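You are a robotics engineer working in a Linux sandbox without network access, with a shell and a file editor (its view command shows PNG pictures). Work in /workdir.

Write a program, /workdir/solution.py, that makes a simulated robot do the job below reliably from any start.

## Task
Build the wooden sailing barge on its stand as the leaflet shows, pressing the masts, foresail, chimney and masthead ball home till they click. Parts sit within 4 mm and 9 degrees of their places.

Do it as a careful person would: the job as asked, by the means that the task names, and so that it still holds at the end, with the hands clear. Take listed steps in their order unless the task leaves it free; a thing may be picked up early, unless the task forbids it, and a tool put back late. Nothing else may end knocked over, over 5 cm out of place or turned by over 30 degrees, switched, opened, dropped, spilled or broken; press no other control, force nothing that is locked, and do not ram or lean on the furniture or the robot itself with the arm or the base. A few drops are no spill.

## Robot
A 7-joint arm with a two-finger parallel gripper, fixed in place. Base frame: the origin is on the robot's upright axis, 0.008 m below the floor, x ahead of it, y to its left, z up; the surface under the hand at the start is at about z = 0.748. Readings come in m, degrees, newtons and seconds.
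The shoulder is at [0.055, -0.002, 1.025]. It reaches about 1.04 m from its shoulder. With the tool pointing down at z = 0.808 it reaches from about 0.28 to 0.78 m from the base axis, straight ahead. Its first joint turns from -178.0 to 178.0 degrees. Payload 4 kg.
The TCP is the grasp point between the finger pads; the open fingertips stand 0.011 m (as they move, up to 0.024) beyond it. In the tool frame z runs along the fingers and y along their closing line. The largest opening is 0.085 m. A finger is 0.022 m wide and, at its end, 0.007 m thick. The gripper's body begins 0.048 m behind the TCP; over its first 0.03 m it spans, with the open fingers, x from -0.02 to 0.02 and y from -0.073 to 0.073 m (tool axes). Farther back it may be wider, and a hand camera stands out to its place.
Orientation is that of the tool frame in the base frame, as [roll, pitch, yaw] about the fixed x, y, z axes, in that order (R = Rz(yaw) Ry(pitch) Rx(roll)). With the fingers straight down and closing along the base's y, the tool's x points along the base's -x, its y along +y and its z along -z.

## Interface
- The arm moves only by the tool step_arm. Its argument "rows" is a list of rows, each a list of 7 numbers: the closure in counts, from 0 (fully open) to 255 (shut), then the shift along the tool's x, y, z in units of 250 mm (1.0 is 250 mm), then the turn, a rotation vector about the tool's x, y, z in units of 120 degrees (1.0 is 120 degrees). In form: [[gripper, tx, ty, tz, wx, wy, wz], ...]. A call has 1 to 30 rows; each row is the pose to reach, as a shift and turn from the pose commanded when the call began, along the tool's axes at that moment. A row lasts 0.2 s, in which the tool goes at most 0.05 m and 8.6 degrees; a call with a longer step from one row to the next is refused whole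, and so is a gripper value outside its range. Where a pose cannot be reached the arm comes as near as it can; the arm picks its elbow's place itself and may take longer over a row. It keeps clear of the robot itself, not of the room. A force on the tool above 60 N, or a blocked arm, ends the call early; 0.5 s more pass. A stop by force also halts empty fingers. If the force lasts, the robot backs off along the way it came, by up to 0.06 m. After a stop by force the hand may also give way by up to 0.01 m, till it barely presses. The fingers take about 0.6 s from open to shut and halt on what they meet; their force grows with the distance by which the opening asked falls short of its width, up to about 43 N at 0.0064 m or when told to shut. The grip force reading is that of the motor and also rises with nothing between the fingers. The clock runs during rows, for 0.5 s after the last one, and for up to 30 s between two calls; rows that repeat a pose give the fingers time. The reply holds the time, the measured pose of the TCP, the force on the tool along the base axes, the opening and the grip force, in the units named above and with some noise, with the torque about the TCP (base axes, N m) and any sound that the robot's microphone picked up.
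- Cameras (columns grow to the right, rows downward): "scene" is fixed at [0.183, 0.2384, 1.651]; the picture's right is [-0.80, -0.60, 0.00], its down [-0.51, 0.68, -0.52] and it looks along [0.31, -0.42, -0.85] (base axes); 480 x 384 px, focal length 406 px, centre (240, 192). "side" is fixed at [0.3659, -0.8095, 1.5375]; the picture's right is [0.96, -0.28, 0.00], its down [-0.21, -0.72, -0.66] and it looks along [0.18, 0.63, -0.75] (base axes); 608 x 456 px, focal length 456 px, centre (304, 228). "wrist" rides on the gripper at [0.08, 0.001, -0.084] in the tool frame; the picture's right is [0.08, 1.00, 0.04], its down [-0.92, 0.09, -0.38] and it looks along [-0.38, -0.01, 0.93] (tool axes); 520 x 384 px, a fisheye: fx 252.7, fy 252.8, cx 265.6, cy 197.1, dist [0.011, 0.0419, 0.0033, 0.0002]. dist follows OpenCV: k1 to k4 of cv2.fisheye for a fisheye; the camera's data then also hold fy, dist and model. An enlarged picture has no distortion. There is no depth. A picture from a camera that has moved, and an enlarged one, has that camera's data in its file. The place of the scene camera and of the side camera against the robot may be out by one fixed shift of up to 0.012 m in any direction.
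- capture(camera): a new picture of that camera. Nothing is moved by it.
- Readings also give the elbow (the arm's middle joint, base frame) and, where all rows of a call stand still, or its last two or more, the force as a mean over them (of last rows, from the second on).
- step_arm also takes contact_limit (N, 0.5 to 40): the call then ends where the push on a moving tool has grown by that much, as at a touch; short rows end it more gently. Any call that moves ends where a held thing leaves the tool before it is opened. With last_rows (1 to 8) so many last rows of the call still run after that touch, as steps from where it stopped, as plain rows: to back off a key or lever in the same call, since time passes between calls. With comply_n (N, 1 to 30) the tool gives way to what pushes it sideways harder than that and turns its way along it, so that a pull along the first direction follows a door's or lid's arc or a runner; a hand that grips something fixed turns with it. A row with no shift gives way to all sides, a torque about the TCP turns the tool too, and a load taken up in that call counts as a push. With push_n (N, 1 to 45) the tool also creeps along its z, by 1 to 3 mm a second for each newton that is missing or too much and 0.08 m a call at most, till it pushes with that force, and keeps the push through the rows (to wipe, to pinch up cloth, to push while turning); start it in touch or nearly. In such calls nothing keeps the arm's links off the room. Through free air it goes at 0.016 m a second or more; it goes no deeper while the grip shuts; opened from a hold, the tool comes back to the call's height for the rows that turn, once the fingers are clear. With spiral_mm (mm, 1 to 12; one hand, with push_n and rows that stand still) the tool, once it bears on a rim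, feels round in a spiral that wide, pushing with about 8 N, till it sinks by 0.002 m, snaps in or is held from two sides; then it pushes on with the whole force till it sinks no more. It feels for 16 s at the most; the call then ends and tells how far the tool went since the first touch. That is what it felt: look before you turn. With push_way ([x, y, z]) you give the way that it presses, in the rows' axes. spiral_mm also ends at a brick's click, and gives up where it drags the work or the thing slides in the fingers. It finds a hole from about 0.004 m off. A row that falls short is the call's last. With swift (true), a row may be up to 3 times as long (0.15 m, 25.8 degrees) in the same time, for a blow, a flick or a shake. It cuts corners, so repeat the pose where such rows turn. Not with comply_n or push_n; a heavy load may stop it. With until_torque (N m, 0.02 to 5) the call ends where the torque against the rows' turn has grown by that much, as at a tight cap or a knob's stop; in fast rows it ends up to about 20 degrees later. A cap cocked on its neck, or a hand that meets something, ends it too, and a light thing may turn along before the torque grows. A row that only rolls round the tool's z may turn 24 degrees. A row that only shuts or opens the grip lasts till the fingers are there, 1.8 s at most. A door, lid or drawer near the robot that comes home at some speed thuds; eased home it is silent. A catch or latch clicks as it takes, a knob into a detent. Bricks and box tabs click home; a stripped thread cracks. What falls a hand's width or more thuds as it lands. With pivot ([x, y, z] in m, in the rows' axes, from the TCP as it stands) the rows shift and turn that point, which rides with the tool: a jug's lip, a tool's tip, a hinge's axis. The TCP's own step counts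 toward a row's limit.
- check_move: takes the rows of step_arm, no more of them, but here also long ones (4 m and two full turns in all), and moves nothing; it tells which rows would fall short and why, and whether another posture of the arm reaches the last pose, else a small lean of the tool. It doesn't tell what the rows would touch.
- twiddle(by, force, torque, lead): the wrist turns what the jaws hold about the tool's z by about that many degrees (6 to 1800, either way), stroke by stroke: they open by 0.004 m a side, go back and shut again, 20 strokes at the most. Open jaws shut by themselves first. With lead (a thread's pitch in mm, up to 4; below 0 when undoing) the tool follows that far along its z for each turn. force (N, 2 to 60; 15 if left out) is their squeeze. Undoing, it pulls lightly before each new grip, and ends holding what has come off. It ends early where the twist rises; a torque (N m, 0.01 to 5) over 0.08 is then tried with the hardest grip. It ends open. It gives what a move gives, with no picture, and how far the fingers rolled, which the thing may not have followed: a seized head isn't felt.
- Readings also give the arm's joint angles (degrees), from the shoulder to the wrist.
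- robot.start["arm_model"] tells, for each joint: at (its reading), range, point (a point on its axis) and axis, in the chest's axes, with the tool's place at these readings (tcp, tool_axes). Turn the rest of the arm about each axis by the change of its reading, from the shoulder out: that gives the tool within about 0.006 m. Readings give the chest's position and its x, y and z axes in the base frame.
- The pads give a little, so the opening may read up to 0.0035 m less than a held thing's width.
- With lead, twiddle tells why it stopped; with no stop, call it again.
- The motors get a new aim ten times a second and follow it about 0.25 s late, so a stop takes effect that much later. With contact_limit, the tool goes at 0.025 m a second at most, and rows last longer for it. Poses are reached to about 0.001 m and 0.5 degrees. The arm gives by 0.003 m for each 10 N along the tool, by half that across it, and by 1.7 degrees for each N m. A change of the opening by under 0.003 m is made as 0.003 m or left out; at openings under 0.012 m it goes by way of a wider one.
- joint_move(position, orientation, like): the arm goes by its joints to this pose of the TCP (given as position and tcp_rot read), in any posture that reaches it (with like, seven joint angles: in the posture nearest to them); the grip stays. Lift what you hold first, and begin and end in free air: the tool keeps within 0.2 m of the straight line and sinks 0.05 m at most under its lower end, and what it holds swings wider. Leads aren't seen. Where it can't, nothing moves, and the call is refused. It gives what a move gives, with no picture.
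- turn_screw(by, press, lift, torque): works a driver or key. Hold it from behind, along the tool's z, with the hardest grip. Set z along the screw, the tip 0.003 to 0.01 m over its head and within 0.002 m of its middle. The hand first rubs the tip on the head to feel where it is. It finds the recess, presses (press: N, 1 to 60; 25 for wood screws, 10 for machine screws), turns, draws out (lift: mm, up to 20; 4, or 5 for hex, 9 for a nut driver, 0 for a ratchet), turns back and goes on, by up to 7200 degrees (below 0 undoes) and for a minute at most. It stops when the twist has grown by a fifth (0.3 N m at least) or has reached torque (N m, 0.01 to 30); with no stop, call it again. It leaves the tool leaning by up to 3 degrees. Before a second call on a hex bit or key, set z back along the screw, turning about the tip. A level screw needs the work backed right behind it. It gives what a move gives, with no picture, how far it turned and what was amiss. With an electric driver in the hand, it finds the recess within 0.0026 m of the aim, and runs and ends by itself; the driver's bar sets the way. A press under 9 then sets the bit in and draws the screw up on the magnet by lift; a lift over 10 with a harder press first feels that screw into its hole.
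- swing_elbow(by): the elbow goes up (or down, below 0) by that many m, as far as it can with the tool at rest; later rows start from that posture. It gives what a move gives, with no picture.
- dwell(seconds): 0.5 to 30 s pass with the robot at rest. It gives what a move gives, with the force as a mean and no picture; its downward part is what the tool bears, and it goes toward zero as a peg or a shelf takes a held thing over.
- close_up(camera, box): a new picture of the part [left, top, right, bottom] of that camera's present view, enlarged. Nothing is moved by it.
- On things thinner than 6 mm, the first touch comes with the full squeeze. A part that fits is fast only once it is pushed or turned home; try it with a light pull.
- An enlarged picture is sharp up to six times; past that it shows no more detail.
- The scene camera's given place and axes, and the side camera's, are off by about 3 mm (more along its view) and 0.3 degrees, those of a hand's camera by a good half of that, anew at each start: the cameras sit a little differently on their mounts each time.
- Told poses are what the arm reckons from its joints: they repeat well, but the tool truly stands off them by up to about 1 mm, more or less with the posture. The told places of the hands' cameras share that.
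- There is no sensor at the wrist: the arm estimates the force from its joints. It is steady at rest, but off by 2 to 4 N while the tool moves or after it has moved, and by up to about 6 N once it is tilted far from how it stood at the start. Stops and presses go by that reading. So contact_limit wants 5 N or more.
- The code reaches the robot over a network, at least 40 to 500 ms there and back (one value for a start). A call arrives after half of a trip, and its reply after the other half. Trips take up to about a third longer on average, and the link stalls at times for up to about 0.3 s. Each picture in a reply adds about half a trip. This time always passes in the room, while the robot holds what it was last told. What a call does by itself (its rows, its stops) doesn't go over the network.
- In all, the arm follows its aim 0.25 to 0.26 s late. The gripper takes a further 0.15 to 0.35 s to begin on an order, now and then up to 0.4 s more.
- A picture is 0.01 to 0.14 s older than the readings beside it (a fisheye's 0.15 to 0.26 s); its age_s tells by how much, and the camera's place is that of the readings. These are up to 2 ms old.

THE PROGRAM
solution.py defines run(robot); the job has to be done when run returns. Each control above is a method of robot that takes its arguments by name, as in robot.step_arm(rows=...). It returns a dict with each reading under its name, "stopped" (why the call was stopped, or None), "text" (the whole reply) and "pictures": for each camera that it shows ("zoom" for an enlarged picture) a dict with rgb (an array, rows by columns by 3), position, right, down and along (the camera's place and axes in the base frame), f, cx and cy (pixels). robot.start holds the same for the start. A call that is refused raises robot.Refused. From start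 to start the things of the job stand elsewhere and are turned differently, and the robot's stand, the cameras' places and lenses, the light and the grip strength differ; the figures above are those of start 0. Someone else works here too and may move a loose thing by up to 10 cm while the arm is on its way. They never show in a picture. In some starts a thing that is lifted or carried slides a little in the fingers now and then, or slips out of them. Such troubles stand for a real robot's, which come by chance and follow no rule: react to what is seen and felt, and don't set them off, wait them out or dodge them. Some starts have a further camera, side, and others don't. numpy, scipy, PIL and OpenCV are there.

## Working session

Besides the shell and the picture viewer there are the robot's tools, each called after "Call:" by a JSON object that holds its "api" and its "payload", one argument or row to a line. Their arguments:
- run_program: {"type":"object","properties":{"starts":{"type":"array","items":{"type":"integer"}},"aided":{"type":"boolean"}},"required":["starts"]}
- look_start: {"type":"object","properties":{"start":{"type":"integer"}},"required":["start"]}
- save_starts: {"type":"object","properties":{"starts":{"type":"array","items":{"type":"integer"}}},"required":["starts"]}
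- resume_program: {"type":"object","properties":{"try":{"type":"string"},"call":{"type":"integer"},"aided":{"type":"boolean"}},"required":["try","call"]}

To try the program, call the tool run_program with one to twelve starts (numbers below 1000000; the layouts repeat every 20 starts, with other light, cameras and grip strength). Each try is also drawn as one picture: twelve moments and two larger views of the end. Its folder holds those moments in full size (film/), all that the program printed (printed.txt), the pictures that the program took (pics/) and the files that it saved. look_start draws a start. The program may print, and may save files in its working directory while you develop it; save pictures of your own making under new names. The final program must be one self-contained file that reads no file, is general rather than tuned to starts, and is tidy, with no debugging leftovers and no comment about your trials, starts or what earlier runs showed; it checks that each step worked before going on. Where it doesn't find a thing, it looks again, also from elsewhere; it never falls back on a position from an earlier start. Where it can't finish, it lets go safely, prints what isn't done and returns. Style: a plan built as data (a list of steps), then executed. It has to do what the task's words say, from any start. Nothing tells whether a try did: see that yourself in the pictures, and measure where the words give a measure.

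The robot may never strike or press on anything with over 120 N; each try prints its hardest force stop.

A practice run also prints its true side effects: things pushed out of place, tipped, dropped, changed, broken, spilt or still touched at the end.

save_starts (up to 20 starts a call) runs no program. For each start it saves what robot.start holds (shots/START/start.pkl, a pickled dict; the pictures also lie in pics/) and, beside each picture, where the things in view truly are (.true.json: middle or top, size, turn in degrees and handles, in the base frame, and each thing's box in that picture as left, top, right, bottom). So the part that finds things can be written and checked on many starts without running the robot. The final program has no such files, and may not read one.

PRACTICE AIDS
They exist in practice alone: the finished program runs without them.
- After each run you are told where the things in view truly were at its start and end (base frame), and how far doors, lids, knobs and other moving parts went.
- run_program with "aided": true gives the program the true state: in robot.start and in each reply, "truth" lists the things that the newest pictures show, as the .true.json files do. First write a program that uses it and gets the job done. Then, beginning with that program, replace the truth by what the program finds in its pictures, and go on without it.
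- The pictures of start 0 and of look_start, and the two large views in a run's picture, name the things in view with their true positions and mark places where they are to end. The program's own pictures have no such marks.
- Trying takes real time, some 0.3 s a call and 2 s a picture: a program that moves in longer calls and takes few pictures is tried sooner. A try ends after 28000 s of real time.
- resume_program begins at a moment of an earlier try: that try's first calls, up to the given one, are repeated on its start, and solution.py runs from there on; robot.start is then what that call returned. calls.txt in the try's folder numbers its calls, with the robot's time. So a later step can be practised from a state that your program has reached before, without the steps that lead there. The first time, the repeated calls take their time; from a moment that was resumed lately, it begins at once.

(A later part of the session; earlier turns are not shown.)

```bash
cd /workdir && cat src/h_hand.py src/i_survey.py src/e_bench.py
```

```text
# ---------------------------------------------------------------- getting about and looking

class Hand(Arm):
    """The arm with its camera, moving clear of what is on the bench."""

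    def __init__(self, robot):
        super().__init__(robot)
        self.camera = inverse(self.tool) @ camera_pose(robot.start["pictures"]["wrist"])
        self.mount, self.scene_mount = np.eye(4), None
        self.bench = None
        self.held, self.hold, self.taken, self.width = None, None, None, 0.0

    def follow(self, poses, **options):
        """Also keeps track of the held part, and notices when it is gone."""
        arrived, part = super().follow(poses, **options), self.held
        if part:
            part.pose = self.tool @ self.hold
            if self.opening < min(3.0, 0.35 * self.width):
                self.held = None
                self.bench.forget(part)
                raise Trouble("it slipped out of the fingers")
        return arrived

    def pinch(self):
        """The point between the fingers' ends."""
        return apply(self.tool, (0, 0, fingertip(self.width) - 6))

    def room(self, tool, points):
        room = self.bench.room(tool, self.boxes(self.opening), points)
        return min(room, self.bench.room(tool @ self.hold, self.held.shape.boxes, points)) if self.held else room

    def leg(self, a, b, stride=42.0):
        """Poses from one polar pose to another, close enough together for a row each."""
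        step = b - a
        way = np.linalg.norm([np.radians(step[0]) * max(a[1], b[1]), step[1], step[2]])
        swing = abs(step[0]) + np.linalg.norm(step[3:]) * 1.1
        return self.from_polar(np.linspace(a, b, int(max(way, swing * 5.2) / stride) + 2))

    def route(self, goal):
        """A low path to the goal that stays in reach and clear of everything, or None."""
        points = self.bench.obstacles(self.held)
        ends = self.polar(self.aim), self.polar(goal)
        needs = [min(10.0, self.room(T, points) - 0.7) for T in (self.aim, goal)]

        def passable(a, b, need):
            poses = self.leg(a, b, 14.0)
            stuck = np.isinf(self.strain(poses, SLACK + 2))
            return (not stuck[stuck.argmin() if a is ends[0] else 0:].any()
                    and all(self.room(T, points) > need for T in poses[1:]))

        for rise, draw_in, lean in sorted(itertools.product((0, 25, 55, 90, 140, 200, 270), (0, 70, 180), (1, 0.5, 0)),
                                          key=lambda way: way[0] + 0.7 * way[1] + 150 * (1 - way[2])):
            top = max(ends[0][2], ends[1][2]) + rise
            a, b = (np.r_[end[0], end[1] + np.clip(480 - end[1], -draw_in, draw_in), top, end[3:5] * lean, end[5]] for end in ends)
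            if (passable(ends[0], a, needs[0]) and passable(b, ends[1], needs[1])
                    and passable(a, b, 10.0 if rise else max(5.0, min(needs)))):
                return np.concatenate([self.leg(p, q)[1:] for p, q in ((ends[0], a), (a, b), (b, ends[1]))])
        return None

    def travel(self, goal):
        for _ in range(3):
            self.raise_elbow()
            path = self.route(goal)
            if path is None:
                break
            if self.follow(path):
                return
            self.unwind()
        raise Trouble("there is no clear way for the arm")

    def rest(self):
        """An easy pose high over the table, on the arm's present bearing."""
        bearing, *_, spin = self.polar(self.aim)
        return self.from_polar([bearing, 400, self.bench.table + 300, 0, 0, np.clip(spin, -90, 90)])[0]

    def unwind(self):
        """Rises into free air and brings the elbow back up."""
        high = self.rest()
        self.move(shifted(self.aim, np.clip(high[2, 3] - 20 - self.aim[2, 3], 0, 80) * Z))
        self.move(pose(high[:3, 3], self.aim[:3, :3]))
        self.jump(high)

    def close_up(self, camera, place, point, half):
        """An enlarged picture of a camera at a place, showing half mm to each side of a point."""
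        lens, local = self.robot.start["pictures"][camera], apply(inverse(place), point)
        flat = (local[:2] + half * np.array([(-1, 0), (1, 0), (0, -1), (0, 1)])) / local[2]
        if camera == "wrist":
            flat = cv2.fisheye.distortPoints(flat[None], np.eye(3), np.array(lens["dist"], float))[0]
        pixels, size = flat * lens["f"] + (lens["cx"], lens["cy"]), np.array(np.shape(lens["rgb"])[1::-1])
        box = np.r_[pixels.min(0).clip(0, size - 30), pixels.max(0).clip(30, size)]
        return self.robot.close_up(camera=camera, box=box.tolist())["pictures"]["zoom"]

    def watch(self, point, half):
        """An enlarged picture of the fixed camera, whose place is set right by the hull where that shows."""
        picture = self.close_up("scene", self.scene_mount @ camera_pose(self.robot.start["pictures"]["scene"]), point, half)
        view, hull = View(picture, np.eye(4), self.scene_mount), self.bench.hull
        joints = np.array([self.shoulder, self.elbow, apply(self.tool, -WRIST_TO_TCP * Z)])[:, None]
        joints = joints + box_corners(np.full((1, 3, 2), (-45, 45)))
        view.paint(view.covered, [*np.hstack([joints[:2], joints[1:]]), *apply(self.tool, box_corners(self.boxes(self.opening)))], 2)
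        T = fit_pose(hull.shape, hull.pose, [view], trust(0.5, 0.01), (2.0, 1.0), most=1500,
                     blockers=self.bench.blockers(hull, self.bench.board))
        LOG('watch', T[:3, 3] - hull.pose[:3, 3])  # DEV
        view.remount(hull.pose @ inverse(T) @ self.scene_mount)
        return view

    def zoom(self, point, half, patience=3):
        """An enlarged picture of the hand's camera, taken with the arm at rest."""
        picture = self.close_up("wrist", self.tool @ self.camera, point, half)
        before, self.tool = self.tool, camera_pose(picture) @ inverse(self.camera)
        if apart(before, self.tool)[0] > 0.6 and patience:
            return self.zoom(point, half, patience - 1)
        view = View(picture, self.tool, self.mount)
        view.paint(view.covered, apply(self.tool, box_corners(finger_boxes(self.opening))), 1 + view.f / 200)
        return view

    def look(self, point, half, distance, sight=-Z, spin=None):
        """Brings the camera to look at a point, as nearly along the wished line of sight as the arm allows."""
        bearing = self.polar(pose(point, DOWNWARD))[0]
        spin = self.polar(self.aim)[5] if spin is None else spin
        turns = np.array(list(itertools.product([bearing], [0], [0], (-25, 0, 25), range(-60, 21, 10), spin + np.arange(-120, 121, 30))))
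        options = []
        for slant, farther in itertools.product((-5, 10, 20), (0, 70, 160)):
            tools = self.from_polar(turns)
            ray = turn(Y, -slant) @ Z
            tools[:, :3, 3] = point - tools[:, :3, :3] @ (self.camera[:3, 3] + (distance + farther) * ray)
            costs = self.strain(tools) + angle(tools[:, :3, :3] @ ray, sight) / 15 + abs(turns[:, 5] - spin) / 90
            options += zip(costs + farther / 50 + (slant < 0), tools)
        points = self.bench.obstacles(self.held)
        for cost, tool in sorted(options, key=lambda option: option[0])[:600]:
            if np.isfinite(cost) and self.room(tool, points) > 12 and self.route(tool) is not None:
                self.travel(tool)
                return self.zoom(point, half)
        raise Trouble("the camera cannot get there")


# ---------------------------------------------------------------- finding the hull

# Place along the hull, line of sight in the hull's axes, and spin of the hand.
HULL_VIEWS = [(90, (0.6, 0.3, -1), 90), (-90, (-0.3, 0.3, -1), 90), (0, (0, 0.8, -1), 0), (30, (0, 0, -1), 0),
              (-90, (-0.6, 0.3, -1), -90), (90, (0.3, 0.3, -1), -90)]


def find_hull(hand):
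    """Finds the board in a fixed camera, then measures the hull closely with the hand's camera."""
    hand.jump(hand.from_polar(np.r_[hand.polar(hand.aim)[:3], 0, 0, 0])[0])
    level = hand.shoulder[2] - 275
    cameras = [name for name in ("scene", "side") if name in hand.robot.start["pictures"]]
    for bearing, camera in itertools.product((None, 70, -70), cameras):
        if bearing is not None:
            hand.jump(hand.from_polar([bearing, 350, level + 330, 0, 0, 0])[0])
        score, T = find_board(View(hand.robot.capture(camera=camera)["pictures"][camera], np.eye(4)), level)
        if score < 0.25:
            continue
        hand.bench = Bench(shifted(T, 20 * Z), 1.0)
        views = [hand.look(T[:3, 3], 190, 380, spin=0)]
        support, T = place_level(hand.bench.hull.shape, T, views[0], range(-30, 31, 10))
        if support > 0.45:
            break
    else:
        raise Trouble("the hull is not to be seen")
    hand.bench, scale = Bench(T, 1.0), 1.0
    hand.bench.expect_masts()
    for x, sight, spin in HULL_VIEWS:
        views.append(hand.look(apply(T, (x, 0, 0)), 85, 230, T[:3, :3] @ sight, spin))
        if len(views) in (2, len(HULL_VIEWS) + 1):
            T, scale, hand.mount = measure_hull(views, T, scale, hand.mount)
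    hand.bench = Bench(T, scale)
    hand.bench.expect_masts()


def measure_scene_camera(hand):
    """Finds the fixed camera's true place by the measured hull, with the arm drawn back."""
    hull = hand.bench.hull
    hand.travel(hand.rest())
    picture = hand.close_up("scene", camera_pose(hand.robot.start["pictures"]["scene"]), hull.pose[:3, 3], 190)
    view = View(picture, np.eye(4))
    _, T = place_level(hull.shape, hull.pose, view)
    T = fit_pose(hull.shape, T, [view], trust(8, 0.3), anchor=hull.pose, most=1500)
    LOG('scene camera', edge_support(hull.shape, T, [view]), T[:3, 3] - hull.pose[:3, 3], turn_vector((hull.pose @ inverse(T))[:3, :3]))  # DEV
    if edge_support(hull.shape, T, [view]) > LIKELY:
        hand.scene_mount = hull.pose @ inverse(T)


def find_boat_again(hand):
    """The board lies loose on the table and the hull on its stand: finds both where they have slid."""
    bench = hand.bench
    hull, board, blockers = bench.hull, bench.board, bench.blockers(bench.hull, bench.board)
    whole = hand.look(hull.pose[:3, 3], 370, 380, spin=0)
    support, T = place_level(board.shape, board.pose, whole, blockers=bench.blockers(board))
    LOG('refind board', support, (inverse(board.pose) @ T)[:3, 3], apart(T, board.pose)[1])  # DEV
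    if support > LIKELY:
        board.pose = T
    _, T = place_level(hull.shape, hull.pose, hand.zoom(hull.pose[:3, 3], 220), blockers=blockers)
    views = [hand.look(apply(T, (x, 0, 0)), 80, 260, T[:3, :3] @ (0, 0.4, -1), 0) for x in (-110, 110)]
    blockers = [(shape, T @ inverse(hull.pose) @ at) for shape, at in blockers]
    T = fit_pose(hull.shape, T, views, trust((9, 9, 0.03), (0.03, 0.03, 3)), most=1500, blockers=blockers)
    LOG('refind hull', edge_support(hull.shape, T, views, blockers), (inverse(hull.pose) @ T)[:3, 3], apart(T, hull.pose)[1])  # DEV
    if edge_support(hull.shape, T, views, blockers) < LIKELY:
        raise Trouble("the hull is not where it was")
    motion = T @ inverse(hull.pose)
    for thing in bench.boat():
        thing.pose = motion @ thing.pose


# ---------------------------------------------------------------- what stands on the table

class Thing:
    def __init__(self, name, shape, T, score=0.0):
        self.name, self.shape, self.pose, self.score = name, shape, T, score
        self.seated = False

    def middle(self):
        return apply(self.pose, self.shape.middle)

    def cloud(self):
        return apply(self.pose, self.shape.cloud)


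def gap(frame, boxes, points, limit=15.0):
    """The least distance from boxes, given in a frame, to a cloud of points; negative where they cut in."""
    local = apply(inverse(frame), points)
    local = local[((local > boxes[..., 0].min(0) - limit) & (local < boxes[..., 1].max(0) + limit)).all(1)]
    beyond = np.maximum(boxes[:, None, :, 0] - local, local - boxes[:, None, :, 1])
    worst = beyond.max(2)
    near = worst < limit
    return (np.linalg.norm(np.maximum(beyond[near], 0), axis=1) + np.minimum(worst[near], 0)).min(initial=limit)


class Bench:
    """The hull with its board, and the parts whose places are known."""

    def __init__(self, T, scale):
        self.scale = scale
        self.hull = Thing("hull", Shape(hull_pieces(), scale), T)
        self.board = Thing("board", Shape(board_pieces(), scale, 3.0), T)
        self.shapes = {name: Shape(design.pieces, scale) for name, design in KIT.items()}
        self.parts = []
        self.holders = {name: T @ pose(np.multiply((x, y, WATER), scale)) for name, (x, y, _) in HOLDERS.items()}
        self.last_loss = self.at((0, -130, WATER))
        self.table, self.water = self.at((0, 0, TABLE))[2], self.at((0, 0, WATER))[2]
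        self.leaflet = self.at([(x, 140 + 0.3 * h, TABLE + h) for x in range(-230, 265, 12) for h in range(0, 305, 12)])

    def at(self, points):
        return apply(self.board.pose, np.multiply(points, self.scale))

    def local(self, points):
        return apply(inverse(self.board.pose), points) / self.scale

    def off_board(self, points):
        """How far points lie outside the board's outline; negative inside."""
        x, y, _ = np.moveaxis(self.local(points), -1, 0)
        return np.max([BOARD[0] - x, x - BOARD[1], BOARD[2] - y, y - BOARD[3]], 0)

    def height(self, points):
        """How high points are above the board or the table under them."""
        return points[..., 2] - np.where(self.off_board(points) < 0, self.water, self.table)

    def things(self, *without):
        return [thing for thing in [self.hull, self.board] + self.parts if thing not in without]

    def blockers(self, *without):
        return [(thing.shape, thing.pose) for thing in self.things(*without)]

    def obstacles(self, *without):
        fixtures = [self.leaflet, apply(self.board.pose, self.board.shape.dots)]
        return np.concatenate(fixtures + [thing.cloud() for thing in self.things(self.board, *without)])

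    def room(self, frame, boxes, points):
        return min(gap(frame, boxes, points), self.height(apply(frame, box_corners(boxes))).min())

    def expect_masts(self):
        """Till they have been seen, the masts are taken to stand in the board's holders."""
        self.parts += [Thing(name, self.shapes[name], T) for name, T in self.holders.items()]

    def loose(self, name):
        return [part for part in self.parts if part.name == name and not part.seated]

    def missing(self):
        return list((Counter(step.part for step in PLAN) - Counter(part.name for part in self.parts)).elements())

    def forget(self, part):
        self.parts.remove(part)
        self.last_loss = np.r_[part.middle()[:2], self.water]

    def boat(self):
        return [self.hull] + [part for part in self.parts if part.seated]

    def host(self, step):
        return next((thing for thing in self.boat() if thing.name == step.host), None)

    def seat(self, step):
        """Where a step's part belongs: on its host, or where that host is going to be."""
        host = self.host(step)
        base = host.pose if host else self.seat(next(earlier for earlier in PLAN if earlier.part == step.host))
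        return base @ pose(np.multiply(step.place, self.scale))


def is_water(rgb):
    hue, saturation, _ = np.moveaxis(cv2.cvtColor(np.float32(rgb) / 255, cv2.COLOR_RGB2HSV), -1, 0)
    return (hue > 150) & (hue < 220) & (saturation > 0.15)


def find_board(view, level):
    """The rough pose of the hull, from the printed water round it, and how well that water shows."""
    cell, count = 6.0, 75
    xs, ys = np.arange(-200, 1500, cell), np.arange(-1100, 1100, cell)
    ground = np.stack([*np.meshgrid(xs, ys), np.full((len(ys), len(xs)), level)], -1)
    pixels = view.project(ground)
    seen = np.float32(view.shows(pixels) * np.where(view.pick(is_water(view.smooth), pixels), 1, -0.5))
    patch = np.stack(np.meshgrid(*[np.arange(-count, count + 1) * cell] * 2), -1)
    best = (0.0, None)
    for yaw in range(0, 360, 2):
        x, y = np.moveaxis(patch @ turn(Z, yaw)[:2, :2], -1, 0)
        outside = np.max([BOARD[0] - x, x - BOARD[1], BOARD[2] - y, y - BOARD[3]], 0) + 10
        pattern = np.float32(np.select([(abs(x) < 150) & (abs(y) < 50), outside < 0, outside < 40], [-1, 1, -1]))
        _, score, _, (column, row) = cv2.minMaxLoc(cv2.matchTemplate(seen, pattern / abs(pattern).sum(), cv2.TM_CCORR))
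        if score > best[0]:
            best = score, pose(ground[row + count, column + count] - WATER * Z, turn(Z, yaw))
    return best


def level_shifts(reach, stride):
    steps = np.arange(-reach, reach + 0.1, stride)
    return np.array(list(itertools.product(steps, steps, [0])))


def place_level(shape, T, view, rises=(0,), blockers=()):
    """Tries a large, level thing near a rough pose; returns how well its edges fit the picture, and where."""
    chart, shifts = EdgeChart(view, 3.0 * view.zoom_at(T[:3, 3])), level_shifts(45, 3)
    trials = [best_shift([chart], shape, pose(T[:3, 3] + rise * Z, turn(Z, yaw) @ T[:3, :3]), shifts, 250)
              for yaw in range(-6, 7) for rise in rises]
    prior = trust((50, 50, 0.03 + np.ptp(rises)), (0.03, 0.03, 10))
    fits = [fit_pose(shape, T, [view], prior, (6, 3, 1.5), most=800, blockers=blockers)
            for _, T in sorted(trials, key=lambda trial: -trial[0])[:4]]
    return max(((edge_support(shape, T, [view], blockers), T) for T in fits), key=lambda fit: fit[0])


def measure_hull(views, T, scale, mount):
    """Fits the hull's pose, the kit's size and the hand camera's true seat to pictures from several sides."""
    camera = apply(inverse(views[0].tool), views[0].told[:3, 3])
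    spread = np.r_[[50] * 3, np.radians([0.03, 0.03, 10]), 0.04, [2.0] * 3, np.radians([0.2] * 3), [0.4] * 3 * len(views)]
    slips = np.zeros((len(views), 3))
    for reaches in ((8, 4, 2, 1), (3, 1.5, 0.8)):
        shape = Shape(hull_pieces(), scale)
        alone = [fit_pose(shape, T, [view], trust(10, 0.5), reaches, most=1500) for view in views]
        matches = [match_edges(shape, fit, view, 0.6, 2000) if edge_support(shape, fit, [view]) > 0.45 else None
                   for fit, view in zip(alone, views)]
        size = scale
        for _ in range(3):
            known = np.r_[[0] * 6, scale - 1, apply(mount, camera) - camera, np.radians(turn_vector(mount[:3, :3])), slips.ravel()]
            matrix, pull = np.diag(spread ** -2.0), known / spread ** 2
            for k, (view, match) in enumerate(zip(views, matches)):
                if match is not None:
                    points, error, slope = edge_errors(shape, pose(T[:3, 3] + slips[k], T[:3, :3] * scale / size), view, match)
                    weight = edge_weights(match, match.miss, 1.5) * min(0.3, 100 / len(error))
                    lever, axes = points - T[:3, 3], view.tool[:3, :3]
                    rows = np.c_[slope, np.cross(lever, slope), (lever * slope).sum(1), -slope @ axes,
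                                 -np.cross(points - view.eye, slope) @ axes, np.kron(np.eye(len(views))[k], slope)]
                    matrix += rows.T * weight @ rows
                    pull += rows.T @ (weight * error)
            step = -np.linalg.solve(matrix, pull)
            T = pose(T[:3, 3] + step[:3], cv2.Rodrigues(step[3:6])[0] @ T[:3, :3])
            scale *= 1 + step[6]
            mount = shifted(turned_about(mount, apply(mount, camera), cv2.Rodrigues(step[10:13])[0]), step[7:10])
            slips += step[13:].reshape(-1, 3)
            for view in views:
                view.remount(mount)
    return T, scale, mount
```

Call:
{"api": "run_program", "payload": {
  "starts": [49,50,40,41,43,44,45,47,53,54,56,57]
}}

```text
start 49: the program ran to its end; ended at 998 s after 580 calls; force stops 0; side effects: none; picture: runs/018_start49/film.png
truly, at the start (base frame, m): rudder middle [0.599, 0.153, 0.773], turned 161.0 degrees; leeboard middle [0.619, 0.321, 0.75], turned 120.0 degrees; leeboard middle [0.537, -0.301, 0.752], turned 27.0 degrees; deck cabin middle [0.529, 0.17, 0.766], turned 143.0 degrees; long hatch cover middle [0.617, -0.084, 0.765], turned 72.0 degrees; toy barrel middle [0.466, -0.082, 0.753], turned -30.0 degrees; toy barrel middle [0.494, -0.24, 0.751], turned -115.0 degrees; toy barrel middle [0.648, -0.259, 0.762], turned -156.0 degrees; toy barrel middle [0.524, -0.052, 0.762], turned -110.0 degrees; short hatch cover middle [0.6, -0.191, 0.764], turned 19.0 degrees; lifebuoy middle [0.536, -0.157, 0.755], turned -8.0 degrees; windlass middle [0.413, 0.009, 0.751], turned 7.0 degrees; topsail middle [0.699, 0.251, 0.765], turned -140.0 degrees; stove chimney middle [0.463, 0.264, 0.749], turned -143.0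 degrees; small mast middle [0.785, 0.26, 0.803], turned -87.0 degrees; main mast middle [0.812, -0.284, 0.839], turned -87.0 degrees
truly, at the end (base frame, m): rudder middle [0.71, 0.152, 0.795], turned -87.0 degrees; leeboard middle [0.675, -0.011, 0.795], turned -87.0 degrees; leeboard middle [0.762, -0.006, 0.795], turned -87.0 degrees; deck cabin middle [0.714, 0.066, 0.818], turned 93.0 degrees; long hatch cover middle [0.718, -0.009, 0.817], turned -87.0 degrees; toy barrel middle [0.718, 0.003, 0.83], turned -61.0 degrees; toy barrel middle [0.716, 0.027, 0.83], turned 52.0 degrees; toy barrel middle [0.719, -0.02, 0.83], turned 7.0 degrees; toy barrel middle [0.72, -0.044, 0.83], turned -9.0 degrees; short hatch cover middle [0.723, -0.112, 0.816], turned -87.0 degrees; lifebuoy middle [0.723, -0.112, 0.823], turned -146.0 degrees; windlass middle [0.726, -0.15, 0.812], turned 93.0 degrees; topsail middle [0.719, -0.035, 0.954], turned -87.0 degrees; stove chimney middle [0.714, 0.066, 0.837], turned -144.0 degrees; small mast middle [0.711, 0.13, 0.856], turned -87.0 degrees; main mast middle [0.719, -0.022, 0.892], turned -87.0 degrees
The barge is built.
calls 580 real 1406 cpu 86

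start 50: the program ran to its end; ended at 1206 s after 645 calls; force stops 0; side effects: none; picture: runs/018_start50/film.png
truly, at the start (base frame, m): rudder middle [0.598, -0.01, 0.77], turned 60.0 degrees; leeboard middle [0.523, 0.163, 0.759], turned -163.0 degrees; leeboard middle [0.536, -0.332, 0.758], turned -176.0 degrees; deck cabin middle [0.49, 0.032, 0.761], turned 70.0 degrees; long hatch cover middle [0.483, -0.091, 0.761], turned -25.0 degrees; toy barrel middle [0.391, -0.158, 0.752], turned -75.0 degrees; toy barrel middle [0.533, -0.012, 0.76], turned -169.0 degrees; toy barrel middle [0.453, -0.335, 0.752], turned -175.0 degrees; toy barrel middle [0.503, -0.514, 0.752], turned -152.0 degrees; short hatch cover middle [0.373, -0.237, 0.754], turned -165.0 degrees; lifebuoy middle [0.489, -0.401, 0.754], turned -114.0 degrees; windlass middle [0.567, -0.232, 0.758], turned 171.0 degrees; topsail middle [0.755, 0.039, 0.763], turned -44.0 degrees; stove chimney middle [0.639, 0.216, 0.748], turned -162.0 degrees; small mast middle [0.778, 0.102, 0.798], turned -94.0 degrees; main mast middle [0.743, -0.4, 0.831], turned -94.0 degrees
truly, at the end (base frame, m): rudder middle [0.695, 0.012, 0.79], turned -93.0 degrees; leeboard middle [0.646, -0.134, 0.791], turned -93.0 degrees; leeboard middle [0.727, -0.139, 0.791], turned -93.0 degrees; deck cabin middle [0.69, -0.069, 0.812], turned -93.0 degrees; long hatch cover middle [0.686, -0.138, 0.811], turned -93.0 degrees; toy barrel middle [0.684, -0.171, 0.823], turned 133.0 degrees; toy barrel middle [0.688, -0.105, 0.823], turned -173.0 degrees; toy barrel middle [0.686, -0.127, 0.823], turned -132.0 degrees; toy barrel middle [0.686, -0.149, 0.823], turned -66.0 degrees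; short hatch cover middle [0.68, -0.232, 0.81], turned -93.0 degrees; lifebuoy middle [0.68, -0.231, 0.817], turned -102.0 degrees; windlass middle [0.678, -0.267, 0.806], turned 87.0 degrees; topsail middle [0.365, -0.389, 0.754], turned 45.0 degrees; stove chimney middle [0.69, -0.069, 0.83], turned 6.0 degrees; small mast middle [0.778, 0.102, 0.798], turned -94.0 degrees; main mast middle [0.743, -0.4, 0.831], turned -94.0 degrees
TROUBLE port leeboard it slipped out of the fingers
TROUBLE long hatch cover it does not sit in the fingers as it should
TROUBLE foresail it did not stay on its seat
TROUBLE foresail it is no longer where it was
TROUBLE foresail there is no room to grasp it
TROUBLE foresail there is no room for the fingers over it
TROUBLE foresail there is no room to grasp it
TROUBLE foresail there is no room to grasp it
TROUBLE foresail there is no room to grasp it
Stopped at the foresail: there is no room to grasp it.
Not done: foresail, main mast, small mast, topsail, masthead ball.
calls 645 real 1632 cpu 157

start 40: the program ran to its end; ended at 1024 s after 682 calls; force stops 0; side effects: none; picture: runs/018_start40/film.png
truly, at the start (base frame, m): rudder middle [0.477, 0.129, 0.779], turned -7.0 degrees; leeboard middle [0.534, 0.151, 0.757], turned 53.0 degrees; leeboard middle [0.477, -0.186, 0.765], turned 22.0 degrees; deck cabin middle [0.552, -0.026, 0.773], turned 142.0 degrees; long hatch cover middle [0.504, -0.254, 0.771], turned -122.0 degrees; toy barrel middle [0.552, -0.318, 0.768], turned -142.0 degrees; toy barrel middle [0.509, -0.086, 0.768], turned 4.0 degrees; toy barrel middle [0.375, -0.384, 0.76], turned 22.0 degrees; toy barrel middle [0.377, -0.184, 0.76], turned 145.0 degrees; short hatch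 cover middle [0.373, -0.12, 0.762], turned -72.0 degrees; lifebuoy middle [0.503, -0.543, 0.754], turned -98.0 degrees; windlass middle [0.462, -0.335, 0.763], turned -120.0 degrees; topsail middle [0.775, -0.18, 0.771], turned -123.0 degrees; stove chimney middle [0.417, 0.1, 0.756], turned 18.0 degrees; small mast middle [0.746, 0.077, 0.808], turned -89.0 degrees; main mast middle [0.755, -0.441, 0.842], turned -89.0 degrees
truly, at the end (base frame, m): rudder middle [0.671, -0.023, 0.8], turned -89.0 degrees; leeboard middle [0.633, -0.177, 0.8], turned -89.0 degrees; leeboard middle [0.717, -0.175, 0.8], turned -89.0 degrees; deck cabin middle [0.673, -0.105, 0.822], turned -89.0 degrees; long hatch cover middle [0.675, -0.176, 0.821], turned -89.0 degrees; toy barrel middle [0.676, -0.21, 0.833], turned -42.0 degrees; toy barrel middle [0.674, -0.142, 0.833], turned -146.0 degrees; toy barrel middle [0.676, -0.188, 0.833], turned 70.0 degrees; toy barrel middle [0.675, -0.165, 0.833], turned -92.0 degrees; short hatch cover middle [0.676, -0.275, 0.82], turned 91.0 degrees; lifebuoy middle [0.676, -0.275, 0.827], turned 76.0 degrees; windlass middle [0.677, -0.311, 0.816], turned 91.0 degrees; topsail middle [0.675, -0.202, 0.951], turned -89.0 degrees; stove chimney middle [0.673, -0.105, 0.84], turned 1.0 degrees; small mast middle [0.672, -0.044, 0.858], turned -89.0 degrees; main mast middle [0.675, -0.189, 0.893], turned -89.0 degrees
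The barge is built.
calls 682 real 1483 cpu 139

start 41: the program ran to its end; ended at 1067 s after 530 calls; force stops 0; side effects: none; picture: runs/018_start41/film.png
truly, at the start (base frame, m): rudder middle [0.602, 0.03, 0.774], turned 71.0 degrees; leeboard middle [0.518, 0.061, 0.756], turned -144.0 degrees; leeboard middle [0.59, -0.308, 0.76], turned 161.0 degrees; deck cabin middle [0.576, 0.19, 0.767], turned 114.0 degrees; long hatch cover middle [0.61, -0.076, 0.766], turned -134.0 degrees; toy barrel middle [0.51, -0.173, 0.754], turned 60.0 degrees; toy barrel middle [0.609, -0.243, 0.763], turned 174.0 degrees; toy barrel middle [0.409, -0.21, 0.754], turned -115.0 degrees; toy barrel middle [0.459, -0.108, 0.754], turned 104.0 degrees; short hatch cover middle [0.535, -0.245, 0.765], turned 39.0 degrees; lifebuoy middle [0.603, -0.382, 0.757], turned -87.0 degrees; windlass middle [0.509, -0.345, 0.758], turned 93.0 degrees; topsail middle [0.725, 0.126, 0.766], turned -161.0 degrees; stove chimney middle [0.524, 0.211, 0.75], turned -91.0 degrees; small mast middle [0.824, 0.167, 0.803], turned -92.0 degrees; main mast middle [0.801, -0.363, 0.838], turned -92.0 degrees
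truly, at the end (base frame, m): rudder middle [0.743, 0.098, 0.795], turned -93.0 degrees; leeboard middle [0.693, -0.057, 0.795], turned -93.0 degrees; leeboard middle [0.778, -0.061, 0.795], turned -93.0 degrees; deck cabin middle [0.739, 0.014, 0.818], turned 87.0 degrees; long hatch cover middle [0.736, -0.06, 0.817], turned 87.0 degrees; toy barrel middle [0.735, -0.072, 0.829], turned 164.0 degrees; toy barrel middle [0.737, -0.026, 0.829], turned -163.0 degrees; toy barrel middle [0.734, -0.095, 0.829], turned -43.0 degrees; toy barrel middle [0.736, -0.049, 0.829], turned 103.0 degrees; short hatch cover middle [0.731, -0.16, 0.816], turned 87.0 degrees; lifebuoy middle [0.731, -0.161, 0.823], turned -76.0 degrees; windlass middle [0.729, -0.197, 0.812], turned -93.0 degrees; topsail middle [0.438, 0.136, 0.757], turned -90.0 degrees; stove chimney middle [0.739, 0.014, 0.837], turned 12.0 degrees; small mast middle [0.824, 0.167, 0.803], turned -92.0 degrees; main mast middle [0.802, -0.363, 0.838], turned -92.0 degrees
Stopped at the foresail: it does not click home.
Not done: foresail, main mast, small mast, topsail, masthead ball.
calls 530 real 1521 cpu 105

start 43: the program ran to its end; ended at 989 s after 604 calls; force stops 0; side effects: none; picture: runs/018_start43/film.png
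truly, at the start (base frame, m): rudder middle [0.483, 0.179, 0.766], turned 77.0 degrees; leeboard middle [0.498, 0.306, 0.749], turned 71.0 degrees; leeboard middle [0.533, -0.367, 0.749], turned -22.0 degrees; deck cabin middle [0.562, 0.122, 0.768], turned -51.0 degrees; long hatch cover middle [0.483, 0.072, 0.763], turned 167.0 degrees; toy barrel middle [0.459, -0.02, 0.755], turned -35.0 degrees; toy barrel middle [0.604, -0.195, 0.764], turned 12.0 degrees; toy barrel middle [0.501, -0.025, 0.755], turned -66.0 degrees; toy barrel middle [0.656, -0.122, 0.764], turned -159.0 degrees; short hatch cover middle [0.64, -0.231, 0.766], turned 112.0 degrees; lifebuoy middle [0.435, -0.078, 0.749], turned 104.0 degrees; windlass middle [0.583, 0.013, 0.762], turned 2.0 degrees; topsail middle [0.645, 0.211, 0.766], turned -81.0 degrees; stove chimney middle [0.538, 0.223, 0.76], turned -19.0 degrees; small mast middle [0.794, 0.258, 0.803], turned -89.0 degrees; main mast middle [0.801, -0.258, 0.837], turned -89.0 degrees
truly, at the end (base frame, m): rudder middle [0.72, 0.159, 0.795], turned -89.0 degrees; leeboard middle [0.681, 0.006, 0.795], turned -89.0 degrees; leeboard middle [0.764, 0.007, 0.795], turned -89.0 degrees; deck cabin middle [0.722, 0.077, 0.817], turned -89.0 degrees; long hatch cover middle [0.723, 0.006, 0.816], turned 91.0 degrees; toy barrel middle [0.722, 0.04, 0.828], turned 112.0 degrees; toy barrel middle [0.723, -0.005, 0.828], turned -110.0 degrees; toy barrel middle [0.723, 0.018, 0.828], turned -142.0 degrees; toy barrel middle [0.724, -0.027, 0.828], turned 81.0 degrees; short hatch cover middle [0.724, -0.092, 0.815], turned 91.0 degrees; lifebuoy middle [0.723, -0.092, 0.822], turned 30.0 degrees; windlass middle [0.724, -0.128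, 0.811], turned 91.0 degrees; topsail middle [0.722, -0.019, 0.945], turned -89.0 degrees; stove chimney middle [0.722, 0.077, 0.835], turned 46.0 degrees; small mast middle [0.72, 0.137, 0.853], turned -89.0 degrees; main mast middle [0.722, -0.006, 0.887], turned -89.0 degrees
The barge is built.
calls 604 real 1406 cpu 123

start 44: the program ran to its end; ended at 969 s after 626 calls; force stops 0; side effects: none; picture: runs/018_start44/film.png
truly, at the start (base frame, m): rudder middle [0.557, 0.13, 0.772], turned -100.0 degrees; leeboard middle [0.594, 0.239, 0.758], turned 18.0 degrees; leeboard middle [0.403, -0.162, 0.746], turned -41.0 degrees; deck cabin middle [0.49, 0.07, 0.765], turned 169.0 degrees; long hatch cover middle [0.469, -0.064, 0.764], turned 158.0 degrees; toy barrel middle [0.407, 0.064, 0.752], turned 32.0 degrees; toy barrel middle [0.566, -0.329, 0.761], turned 50.0 degrees; toy barrel middle [0.61, -0.251, 0.761], turned 145.0 degrees; toy barrel middle [0.514, 0.004, 0.761], turned -23.0 degrees; short hatch cover middle [0.371, -0.256, 0.755], turned -15.0 degrees; lifebuoy middle [0.576, -0.419, 0.746], turned -106.0 degrees; windlass middle [0.479, -0.222, 0.759], turned -11.0 degrees; topsail middle [0.687, 0.218, 0.764], turned 53.0 degrees; stove chimney middle [0.458, 0.228, 0.748], turned 18.0 degrees; small mast middle [0.755, 0.201, 0.801], turned -92.0 degrees; main mast middle [0.74, -0.323, 0.835], turned -92.0 degrees
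truly, at the end (base frame, m): rudder middle [0.676, 0.103, 0.792], turned -92.0 degrees; leeboard middle [0.629, -0.05, 0.793], turned -92.0 degrees; leeboard middle [0.714, -0.053, 0.793], turned -92.0 degrees; deck cabin middle [0.674, 0.019, 0.815], turned -92.0 degrees; long hatch cover middle [0.672, -0.053, 0.814], turned -92.0 degrees; toy barrel middle [0.671, -0.065, 0.826], turned -91.0 degrees; toy barrel middle [0.672, -0.042, 0.826], turned 74.0 degrees; toy barrel middle [0.673, -0.019, 0.826], turned 82.0 degrees; toy barrel middle [0.671, -0.087, 0.826], turned -164.0 degrees; short hatch cover middle [0.669, -0.151, 0.813], turned 88.0 degrees; lifebuoy middle [0.668, -0.151, 0.82], turned -169.0 degrees; windlass middle [0.667, -0.188, 0.809], turned 88.0 degrees; topsail middle [0.671, -0.077, 0.946], turned -92.0 degrees; stove chimney middle [0.674, 0.019, 0.834], turned 49.0 degrees; small mast middle [0.675, 0.082, 0.852], turned -92.0 degrees; main mast middle [0.671, -0.065, 0.887], turned -92.0 degrees
TROUBLE lifebuoy it slipped out of the fingers
The barge is built.
calls 626 real 1420 cpu 100

start 45: the program ran to its end; ended at 1069 s after 602 calls; force stops 0; side effects: none; picture: runs/018_start45/film.png
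truly, at the start (base frame, m): rudder middle [0.57, 0.086, 0.77], turned 114.0 degrees; leeboard middle [0.473, 0.098, 0.754], turned 88.0 degrees; leeboard middle [0.652, -0.367, 0.757], turned 26.0 degrees; deck cabin middle [0.533, 0.251, 0.76], turned 0.0 degrees; long hatch cover middle [0.393, -0.182, 0.754], turned 83.0 degrees; toy barrel middle [0.63, -0.005, 0.76], turned 50.0 degrees; toy barrel middle [0.494, -0.065, 0.751], turned 98.0 degrees; toy barrel middle [0.456, -0.122, 0.751], turned 122.0 degrees; toy barrel middle [0.531, -0.36, 0.751], turned -9.0 degrees; short hatch cover middle [0.541, -0.182, 0.762], turned 15.0 degrees; lifebuoy middle [0.6, -0.211, 0.754], turned -155.0 degrees; windlass middle [0.584, -0.462, 0.75], turned -113.0 degrees; topsail middle [0.696, 0.134, 0.762], turned 40.0 degrees; stove chimney middle [0.474, 0.197, 0.747], turned 4.0 degrees; small mast middle [0.764, 0.183, 0.799], turned -84.0 degrees; main mast middle [0.82, -0.325, 0.832], turned -84.0 degrees
truly, at the end (base frame, m): rudder middle [0.698, 0.105, 0.791], turned -83.0 degrees; leeboard middle [0.674, -0.049, 0.791], turned -83.0 degrees; leeboard middle [0.756, -0.04, 0.791], turned -83.0 degrees; deck cabin middle [0.707, 0.025, 0.813], turned 96.0 degrees; long hatch cover middle [0.715, -0.046, 0.811], turned -83.0 degrees; toy barrel middle [0.714, -0.035, 0.824], turned -32.0 degrees; toy barrel middle [0.711, -0.013, 0.824], turned 49.0 degrees; toy barrel middle [0.717, -0.057, 0.824], turned 130.0 degrees; toy barrel middle [0.719, -0.079, 0.824], turned 51.0 degrees; short hatch cover middle [0.726, -0.142, 0.811], turned 97.0 degrees; lifebuoy middle [0.726, -0.142, 0.818], turned 65.0 degrees; windlass middle [0.73, -0.177, 0.807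], turned -83.0 degrees; topsail middle [0.42, -0.329, 0.754], turned 45.0 degrees; stove chimney middle [0.707, 0.025, 0.831], turned 57.0 degrees; small mast middle [0.764, 0.183, 0.799], turned -84.0 degrees; main mast middle [0.82, -0.325, 0.832], turned -84.0 degrees
TROUBLE long hatch cover it slipped out of the fingers
TROUBLE barrel the fingers did not close on it squarely
TROUBLE barrel it is no longer where it was
Stopped at the foresail: it does not click home.
Not done: foresail, main mast, small mast, topsail, masthead ball.
calls 602 real 1479 cpu 121

start 47: the program ran to its end; ended at 978 s after 585 calls; force stops 0; side effects: none; picture: runs/018_start47/film.png
truly, at the start (base frame, m): rudder middle [0.536, 0.317, 0.778], turned 53.0 degrees; leeboard middle [0.557, 0.404, 0.761], turned -115.0 degrees; leeboard middle [0.562, -0.224, 0.765], turned 10.0 degrees; deck cabin middle [0.386, 0.216, 0.764], turned -36.0 degrees; long hatch cover middle [0.509, 0.082, 0.771], turned 104.0 degrees; toy barrel middle [0.584, 0.147, 0.768], turned -151.0 degrees; toy barrel middle [0.553, -0.124, 0.768], turned 70.0 degrees; toy barrel middle [0.468, 0.163, 0.759], turned -165.0 degrees; toy barrel middle [0.503, -0.012, 0.768], turned 177.0 degrees; short hatch cover middle [0.49, -0.31, 0.766], turned -13.0 degrees; lifebuoy middle [0.538, -0.064, 0.762], turned 4.0 degrees; windlass middle [0.496, -0.16, 0.766], turned 22.0 degrees; topsail middle [0.682, 0.292, 0.77], turned -155.0 degrees; stove chimney middle [0.627, 0.338, 0.764], turned -129.0 degrees; small mast middle [0.774, 0.295, 0.807], turned -93.0 degrees; main mast middle [0.748, -0.226, 0.842], turned -93.0 degrees
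truly, at the end (base frame, m): rudder middle [0.692, 0.2, 0.799], turned -93.0 degrees; leeboard middle [0.643, 0.048, 0.799], turned -93.0 degrees; leeboard middle [0.727, 0.044, 0.799], turned -93.0 degrees; deck cabin middle [0.688, 0.117, 0.822], turned -93.0 degrees; long hatch cover middle [0.684, 0.045, 0.82], turned 87.0 degrees; toy barrel middle [0.686, 0.079, 0.833], turned -157.0 degrees; toy barrel middle [0.684, 0.034, 0.833], turned 89.0 degrees; toy barrel middle [0.685, 0.056, 0.833], turned 97.0 degrees; toy barrel middle [0.683, 0.011, 0.833], turned -34.0 degrees; short hatch cover middle [0.681, -0.053, 0.82], turned 87.0 degrees; lifebuoy middle [0.682, -0.053, 0.827], turned 58.0 degrees; windlass middle [0.679, -0.089, 0.816], turned 87.0 degrees; topsail middle [0.684, 0.02, 0.952], turned -93.0 degrees; stove chimney middle [0.688, 0.117, 0.84], turned 27.0 degrees; small mast middle [0.691, 0.178, 0.858], turned -92.0 degrees; main mast middle [0.684, 0.033, 0.893], turned -93.0 degrees
The barge is built.
calls 585 real 1359 cpu 90

start 53: the program ran to its end; ended at 993 s after 559 calls; force stops 0; side effects: none; picture: runs/018_start53/film.png
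truly, at the start (base frame, m): rudder middle [0.54, 0.343, 0.767], turned 161.0 degrees; leeboard middle [0.462, 0.479, 0.742], turned 43.0 degrees; leeboard middle [0.573, 0.103, 0.754], turned 8.0 degrees; deck cabin middle [0.391, 0.281, 0.752], turned -65.0 degrees; long hatch cover middle [0.449, 0.102, 0.751], turned 72.0 degrees; toy barrel middle [0.494, -0.049, 0.748], turned 80.0 degrees; toy barrel middle [0.559, 0.017, 0.756], turned 89.0 degrees; toy barrel middle [0.575, 0.225, 0.756], turned 179.0 degrees; toy barrel middle [0.586, -0.035, 0.756], turned -74.0 degrees; short hatch cover middle [0.68, -0.117, 0.759], turned 151.0 degrees; lifebuoy middle [0.571, 0.057, 0.75], turned -9.0 degrees; windlass middle [0.5, 0.259, 0.746], turned -163.0 degrees; topsail middle [0.7, 0.438, 0.759], turned -140.0 degrees; stove chimney middle [0.493, 0.357, 0.744], turned -155.0 degrees; small mast middle [0.769, 0.453, 0.795], turned -84.0 degrees; main mast middle [0.827, -0.059, 0.829], turned -84.0 degrees
truly, at the end (base frame, m): rudder middle [0.706, 0.347, 0.787], turned -84.0 degrees; leeboard middle [0.681, 0.192, 0.788], turned -84.0 degrees; leeboard middle [0.764, 0.201, 0.788], turned -84.0 degrees; deck cabin middle [0.715, 0.266, 0.81], turned 97.0 degrees; long hatch cover middle [0.723, 0.195, 0.808], turned -84.0 degrees; toy barrel middle [0.723, 0.206, 0.821], turned 27.0 degrees; toy barrel middle [0.727, 0.163, 0.821], turned -85.0 degrees; toy barrel middle [0.72, 0.229, 0.821], turned 38.0 degrees; toy barrel middle [0.725, 0.185, 0.821], turned 153.0 degrees; short hatch cover middle [0.734, 0.099, 0.808], turned -84.0 degrees; lifebuoy middle [0.735, 0.099, 0.815], turned -124.0 degrees; windlass middle [0.738, 0.063, 0.804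], turned -84.0 degrees; topsail middle [0.725, 0.171, 0.938], turned -84.0 degrees; stove chimney middle [0.715, 0.266, 0.828], turned 68.0 degrees; small mast middle [0.708, 0.326, 0.845], turned -84.0 degrees; main mast middle [0.724, 0.183, 0.88], turned -84.0 degrees
The barge is built.
calls 559 real 1345 cpu 82

start 54: the program ran to its end; ended at 1594 s after 830 calls; force stops 0; side effects: none; picture: runs/018_start54/film.png
truly, at the start (base frame, m): rudder middle [0.512, 0.156, 0.766], turned 92.0 degrees; leeboard middle [0.494, 0.061, 0.749], turned 129.0 degrees; leeboard middle [0.47, -0.131, 0.749], turned -89.0 degrees; deck cabin middle [0.587, 0.043, 0.769], turned 172.0 degrees; long hatch cover middle [0.427, -0.285, 0.758], turned -91.0 degrees; toy barrel middle [0.598, -0.202, 0.764], turned -80.0 degrees; toy barrel middle [0.561, -0.115, 0.764], turned -135.0 degrees; toy barrel middle [0.528, -0.291, 0.764], turned -148.0 degrees; toy barrel middle [0.543, -0.165, 0.764], turned 163.0 degrees; short hatch cover middle [0.462, -0.388, 0.758], turned 77.0 degrees; lifebuoy middle [0.65, -0.393, 0.758], turned -7.0 degrees; windlass middle [0.529, -0.454, 0.753], turned -84.0 degrees; topsail middle [0.734, 0.151, 0.767], turned -132.0 degrees; stove chimney middle [0.629, 0.148, 0.76], turned 11.0 degrees; small mast middle [0.841, 0.153, 0.805], turned -95.0 degrees; main mast middle [0.797, -0.38, 0.84], turned -95.0 degrees
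truly, at the end (base frame, m): rudder middle [0.755, 0.058, 0.796], turned -95.0 degrees; leeboard middle [0.699, -0.096, 0.797], turned -95.0 degrees; leeboard middle [0.785, -0.103, 0.797], turned -95.0 degrees; deck cabin middle [0.748, -0.027, 0.82], turned -94.0 degrees; long hatch cover middle [0.742, -0.101, 0.818], turned -94.0 degrees; toy barrel middle [0.739, -0.136, 0.831], turned 144.0 degrees; toy barrel middle [0.741, -0.113, 0.831], turned -109.0 degrees; toy barrel middle [0.745, -0.066, 0.831], turned -92.0 degrees; toy barrel middle [0.743, -0.088, 0.831], turned 44.0 degrees; short hatch cover middle [0.734, -0.201, 0.818], turned 85.0 degrees; lifebuoy middle [0.734, -0.201, 0.825], turned 5.0 degrees; windlass middle [0.731, -0.239, 0.813], turned -95.0 degrees; topsail middle [0.74, -0.126, 0.952], turned -95.0 degrees; stove chimney middle [0.748, -0.027, 0.838], turned 26.0 degrees; small mast middle [0.753, 0.036, 0.856], turned -94.0 degrees; main mast middle [0.741, -0.113, 0.892], turned -95.0 degrees
TROUBLE starboard leeboard it slipped out of the fingers
TROUBLE rudder it slipped out of the fingers
TROUBLE rudder it is no longer where it was
TROUBLE topsail it slipped out of the fingers
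The barge is built.
calls 830 real 2128 cpu 211

start 56: the program ran to its end; ended at 1058 s after 691 calls; force stops 0; side effects: none; picture: runs/018_start56/film.png
truly, at the start (base frame, m): rudder middle [0.396, 0.21, 0.751], turned -8.0 degrees; leeboard middle [0.442, 0.108, 0.747], turned 146.0 degrees; leeboard middle [0.544, -0.394, 0.735], turned 18.0 degrees; deck cabin middle [0.501, 0.132, 0.754], turned -104.0 degrees; long hatch cover middle [0.441, -0.127, 0.749], turned -161.0 degrees; toy barrel middle [0.589, -0.06, 0.75], turned -67.0 degrees; toy barrel middle [0.514, -0.236, 0.75], turned 174.0 degrees; toy barrel middle [0.522, -0.044, 0.75], turned 107.0 degrees; toy barrel middle [0.376, -0.023, 0.741], turned -150.0 degrees; short hatch cover middle [0.441, -0.228, 0.744], turned -145.0 degrees; lifebuoy middle [0.502, -0.279, 0.744], turned -127.0 degrees; windlass middle [0.569, -0.325, 0.748], turned 31.0 degrees; topsail middle [0.624, 0.197, 0.752], turned 178.0 degrees; stove chimney middle [0.507, 0.227, 0.746], turned -132.0 degrees; small mast middle [0.718, 0.237, 0.788], turned -85.0 degrees; main mast middle [0.761, -0.267, 0.821], turned -85.0 degrees
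truly, at the end (base frame, m): rudder middle [0.652, 0.134, 0.78], turned -84.0 degrees; leeboard middle [0.627, -0.018, 0.78], turned -84.0 degrees; leeboard middle [0.708, -0.01, 0.78], turned -84.0 degrees; deck cabin middle [0.661, 0.054, 0.802], turned -84.0 degrees; long hatch cover middle [0.668, -0.014, 0.801], turned -84.0 degrees; toy barrel middle [0.672, -0.047, 0.813], turned -171.0 degrees; toy barrel middle [0.665, 0.019, 0.813], turned 68.0 degrees; toy barrel middle [0.669, -0.025, 0.813], turned -38.0 degrees; toy barrel middle [0.667, -0.003, 0.813], turned -55.0 degrees; short hatch cover middle [0.678, -0.109, 0.8], turned 96.0 degrees; lifebuoy middle [0.678, -0.109, 0.807], turned -29.0 degrees; windlass middle [0.681, -0.145, 0.796], turned -85.0 degrees; topsail middle [0.67, -0.039, 0.928], turned -84.0 degrees; stove chimney middle [0.661, 0.054, 0.82], turned 20.0 degrees; small mast middle [0.654, 0.113, 0.837], turned -85.0 degrees; main mast middle [0.669, -0.027, 0.871], turned -84.0 degrees
The barge is built.
calls 691 real 1758 cpu 144

start 57: the program ran to its end; ended at 1003 s after 638 calls; force stops 0; side effects: none; picture: runs/018_start57/film.png
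truly, at the start (base frame, m): rudder middle [0.454, 0.078, 0.77], turned 64.0 degrees; leeboard middle [0.583, 0.048, 0.766], turned -19.0 degrees; leeboard middle [0.478, -0.287, 0.759], turned -1.0 degrees; deck cabin middle [0.503, 0.148, 0.764], turned -5.0 degrees; long hatch cover middle [0.433, -0.047, 0.763], turned 150.0 degrees; toy barrel middle [0.473, -0.201, 0.76], turned -145.0 degrees; toy barrel middle [0.506, -0.36, 0.768], turned 118.0 degrees; toy barrel middle [0.602, -0.402, 0.768], turned 111.0 degrees; toy barrel middle [0.609, -0.151, 0.768], turned 113.0 degrees; short hatch cover middle [0.594, -0.092, 0.771], turned -7.0 degrees; lifebuoy middle [0.536, -0.219, 0.762], turned 67.0 degrees; windlass middle [0.461, -0.145, 0.758], turned -98.0 degrees; topsail middle [0.681, 0.137, 0.771], turned 3.0 degrees; stove chimney middle [0.551, 0.218, 0.764], turned 149.0 degrees; small mast middle [0.79, 0.136, 0.807], turned -94.0 degrees; main mast middle [0.757, -0.367, 0.84], turned -94.0 degrees
truly, at the end (base frame, m): rudder middle [0.71, 0.045, 0.799], turned -94.0 degrees; leeboard middle [0.66, -0.101, 0.799], turned -94.0 degrees; leeboard middle [0.74, -0.106, 0.799], turned -94.0 degrees; deck cabin middle [0.705, -0.035, 0.821], turned -94.0 degrees; long hatch cover middle [0.699, -0.105, 0.819], turned -94.0 degrees; toy barrel middle [0.702, -0.073, 0.831], turned -5.0 degrees; toy barrel middle [0.698, -0.138, 0.831], turned -53.0 degrees; toy barrel middle [0.7, -0.095, 0.831], turned -7.0 degrees; toy barrel middle [0.699, -0.116, 0.831], turned -136.0 degrees; short hatch cover middle [0.694, -0.199, 0.819], turned -94.0 degrees; lifebuoy middle [0.694, -0.199, 0.825], turned 107.0 degrees; windlass middle [0.692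, -0.235, 0.815], turned 86.0 degrees; topsail middle [0.679, 0.136, 0.771], turned 4.0 degrees; stove chimney middle [0.705, -0.035, 0.838], turned 26.0 degrees; small mast middle [0.659, 0.208, 0.761], turned 165.0 degrees; main mast middle [0.699, -0.116, 0.889], turned -93.0 degrees
TROUBLE small mast it slipped out of the fingers
TROUBLE small mast there is no room to grasp it
TROUBLE small mast there is no room to grasp it
TROUBLE small mast there is no room to grasp it
TROUBLE small mast there is no room to grasp it
TROUBLE small mast there is no room to grasp it
TROUBLE small mast there is no room to grasp it
Stopped at the small mast: there is no room to grasp it.
Not done: small mast, topsail, masthead ball.
calls 638 real 1369 cpu 90
```

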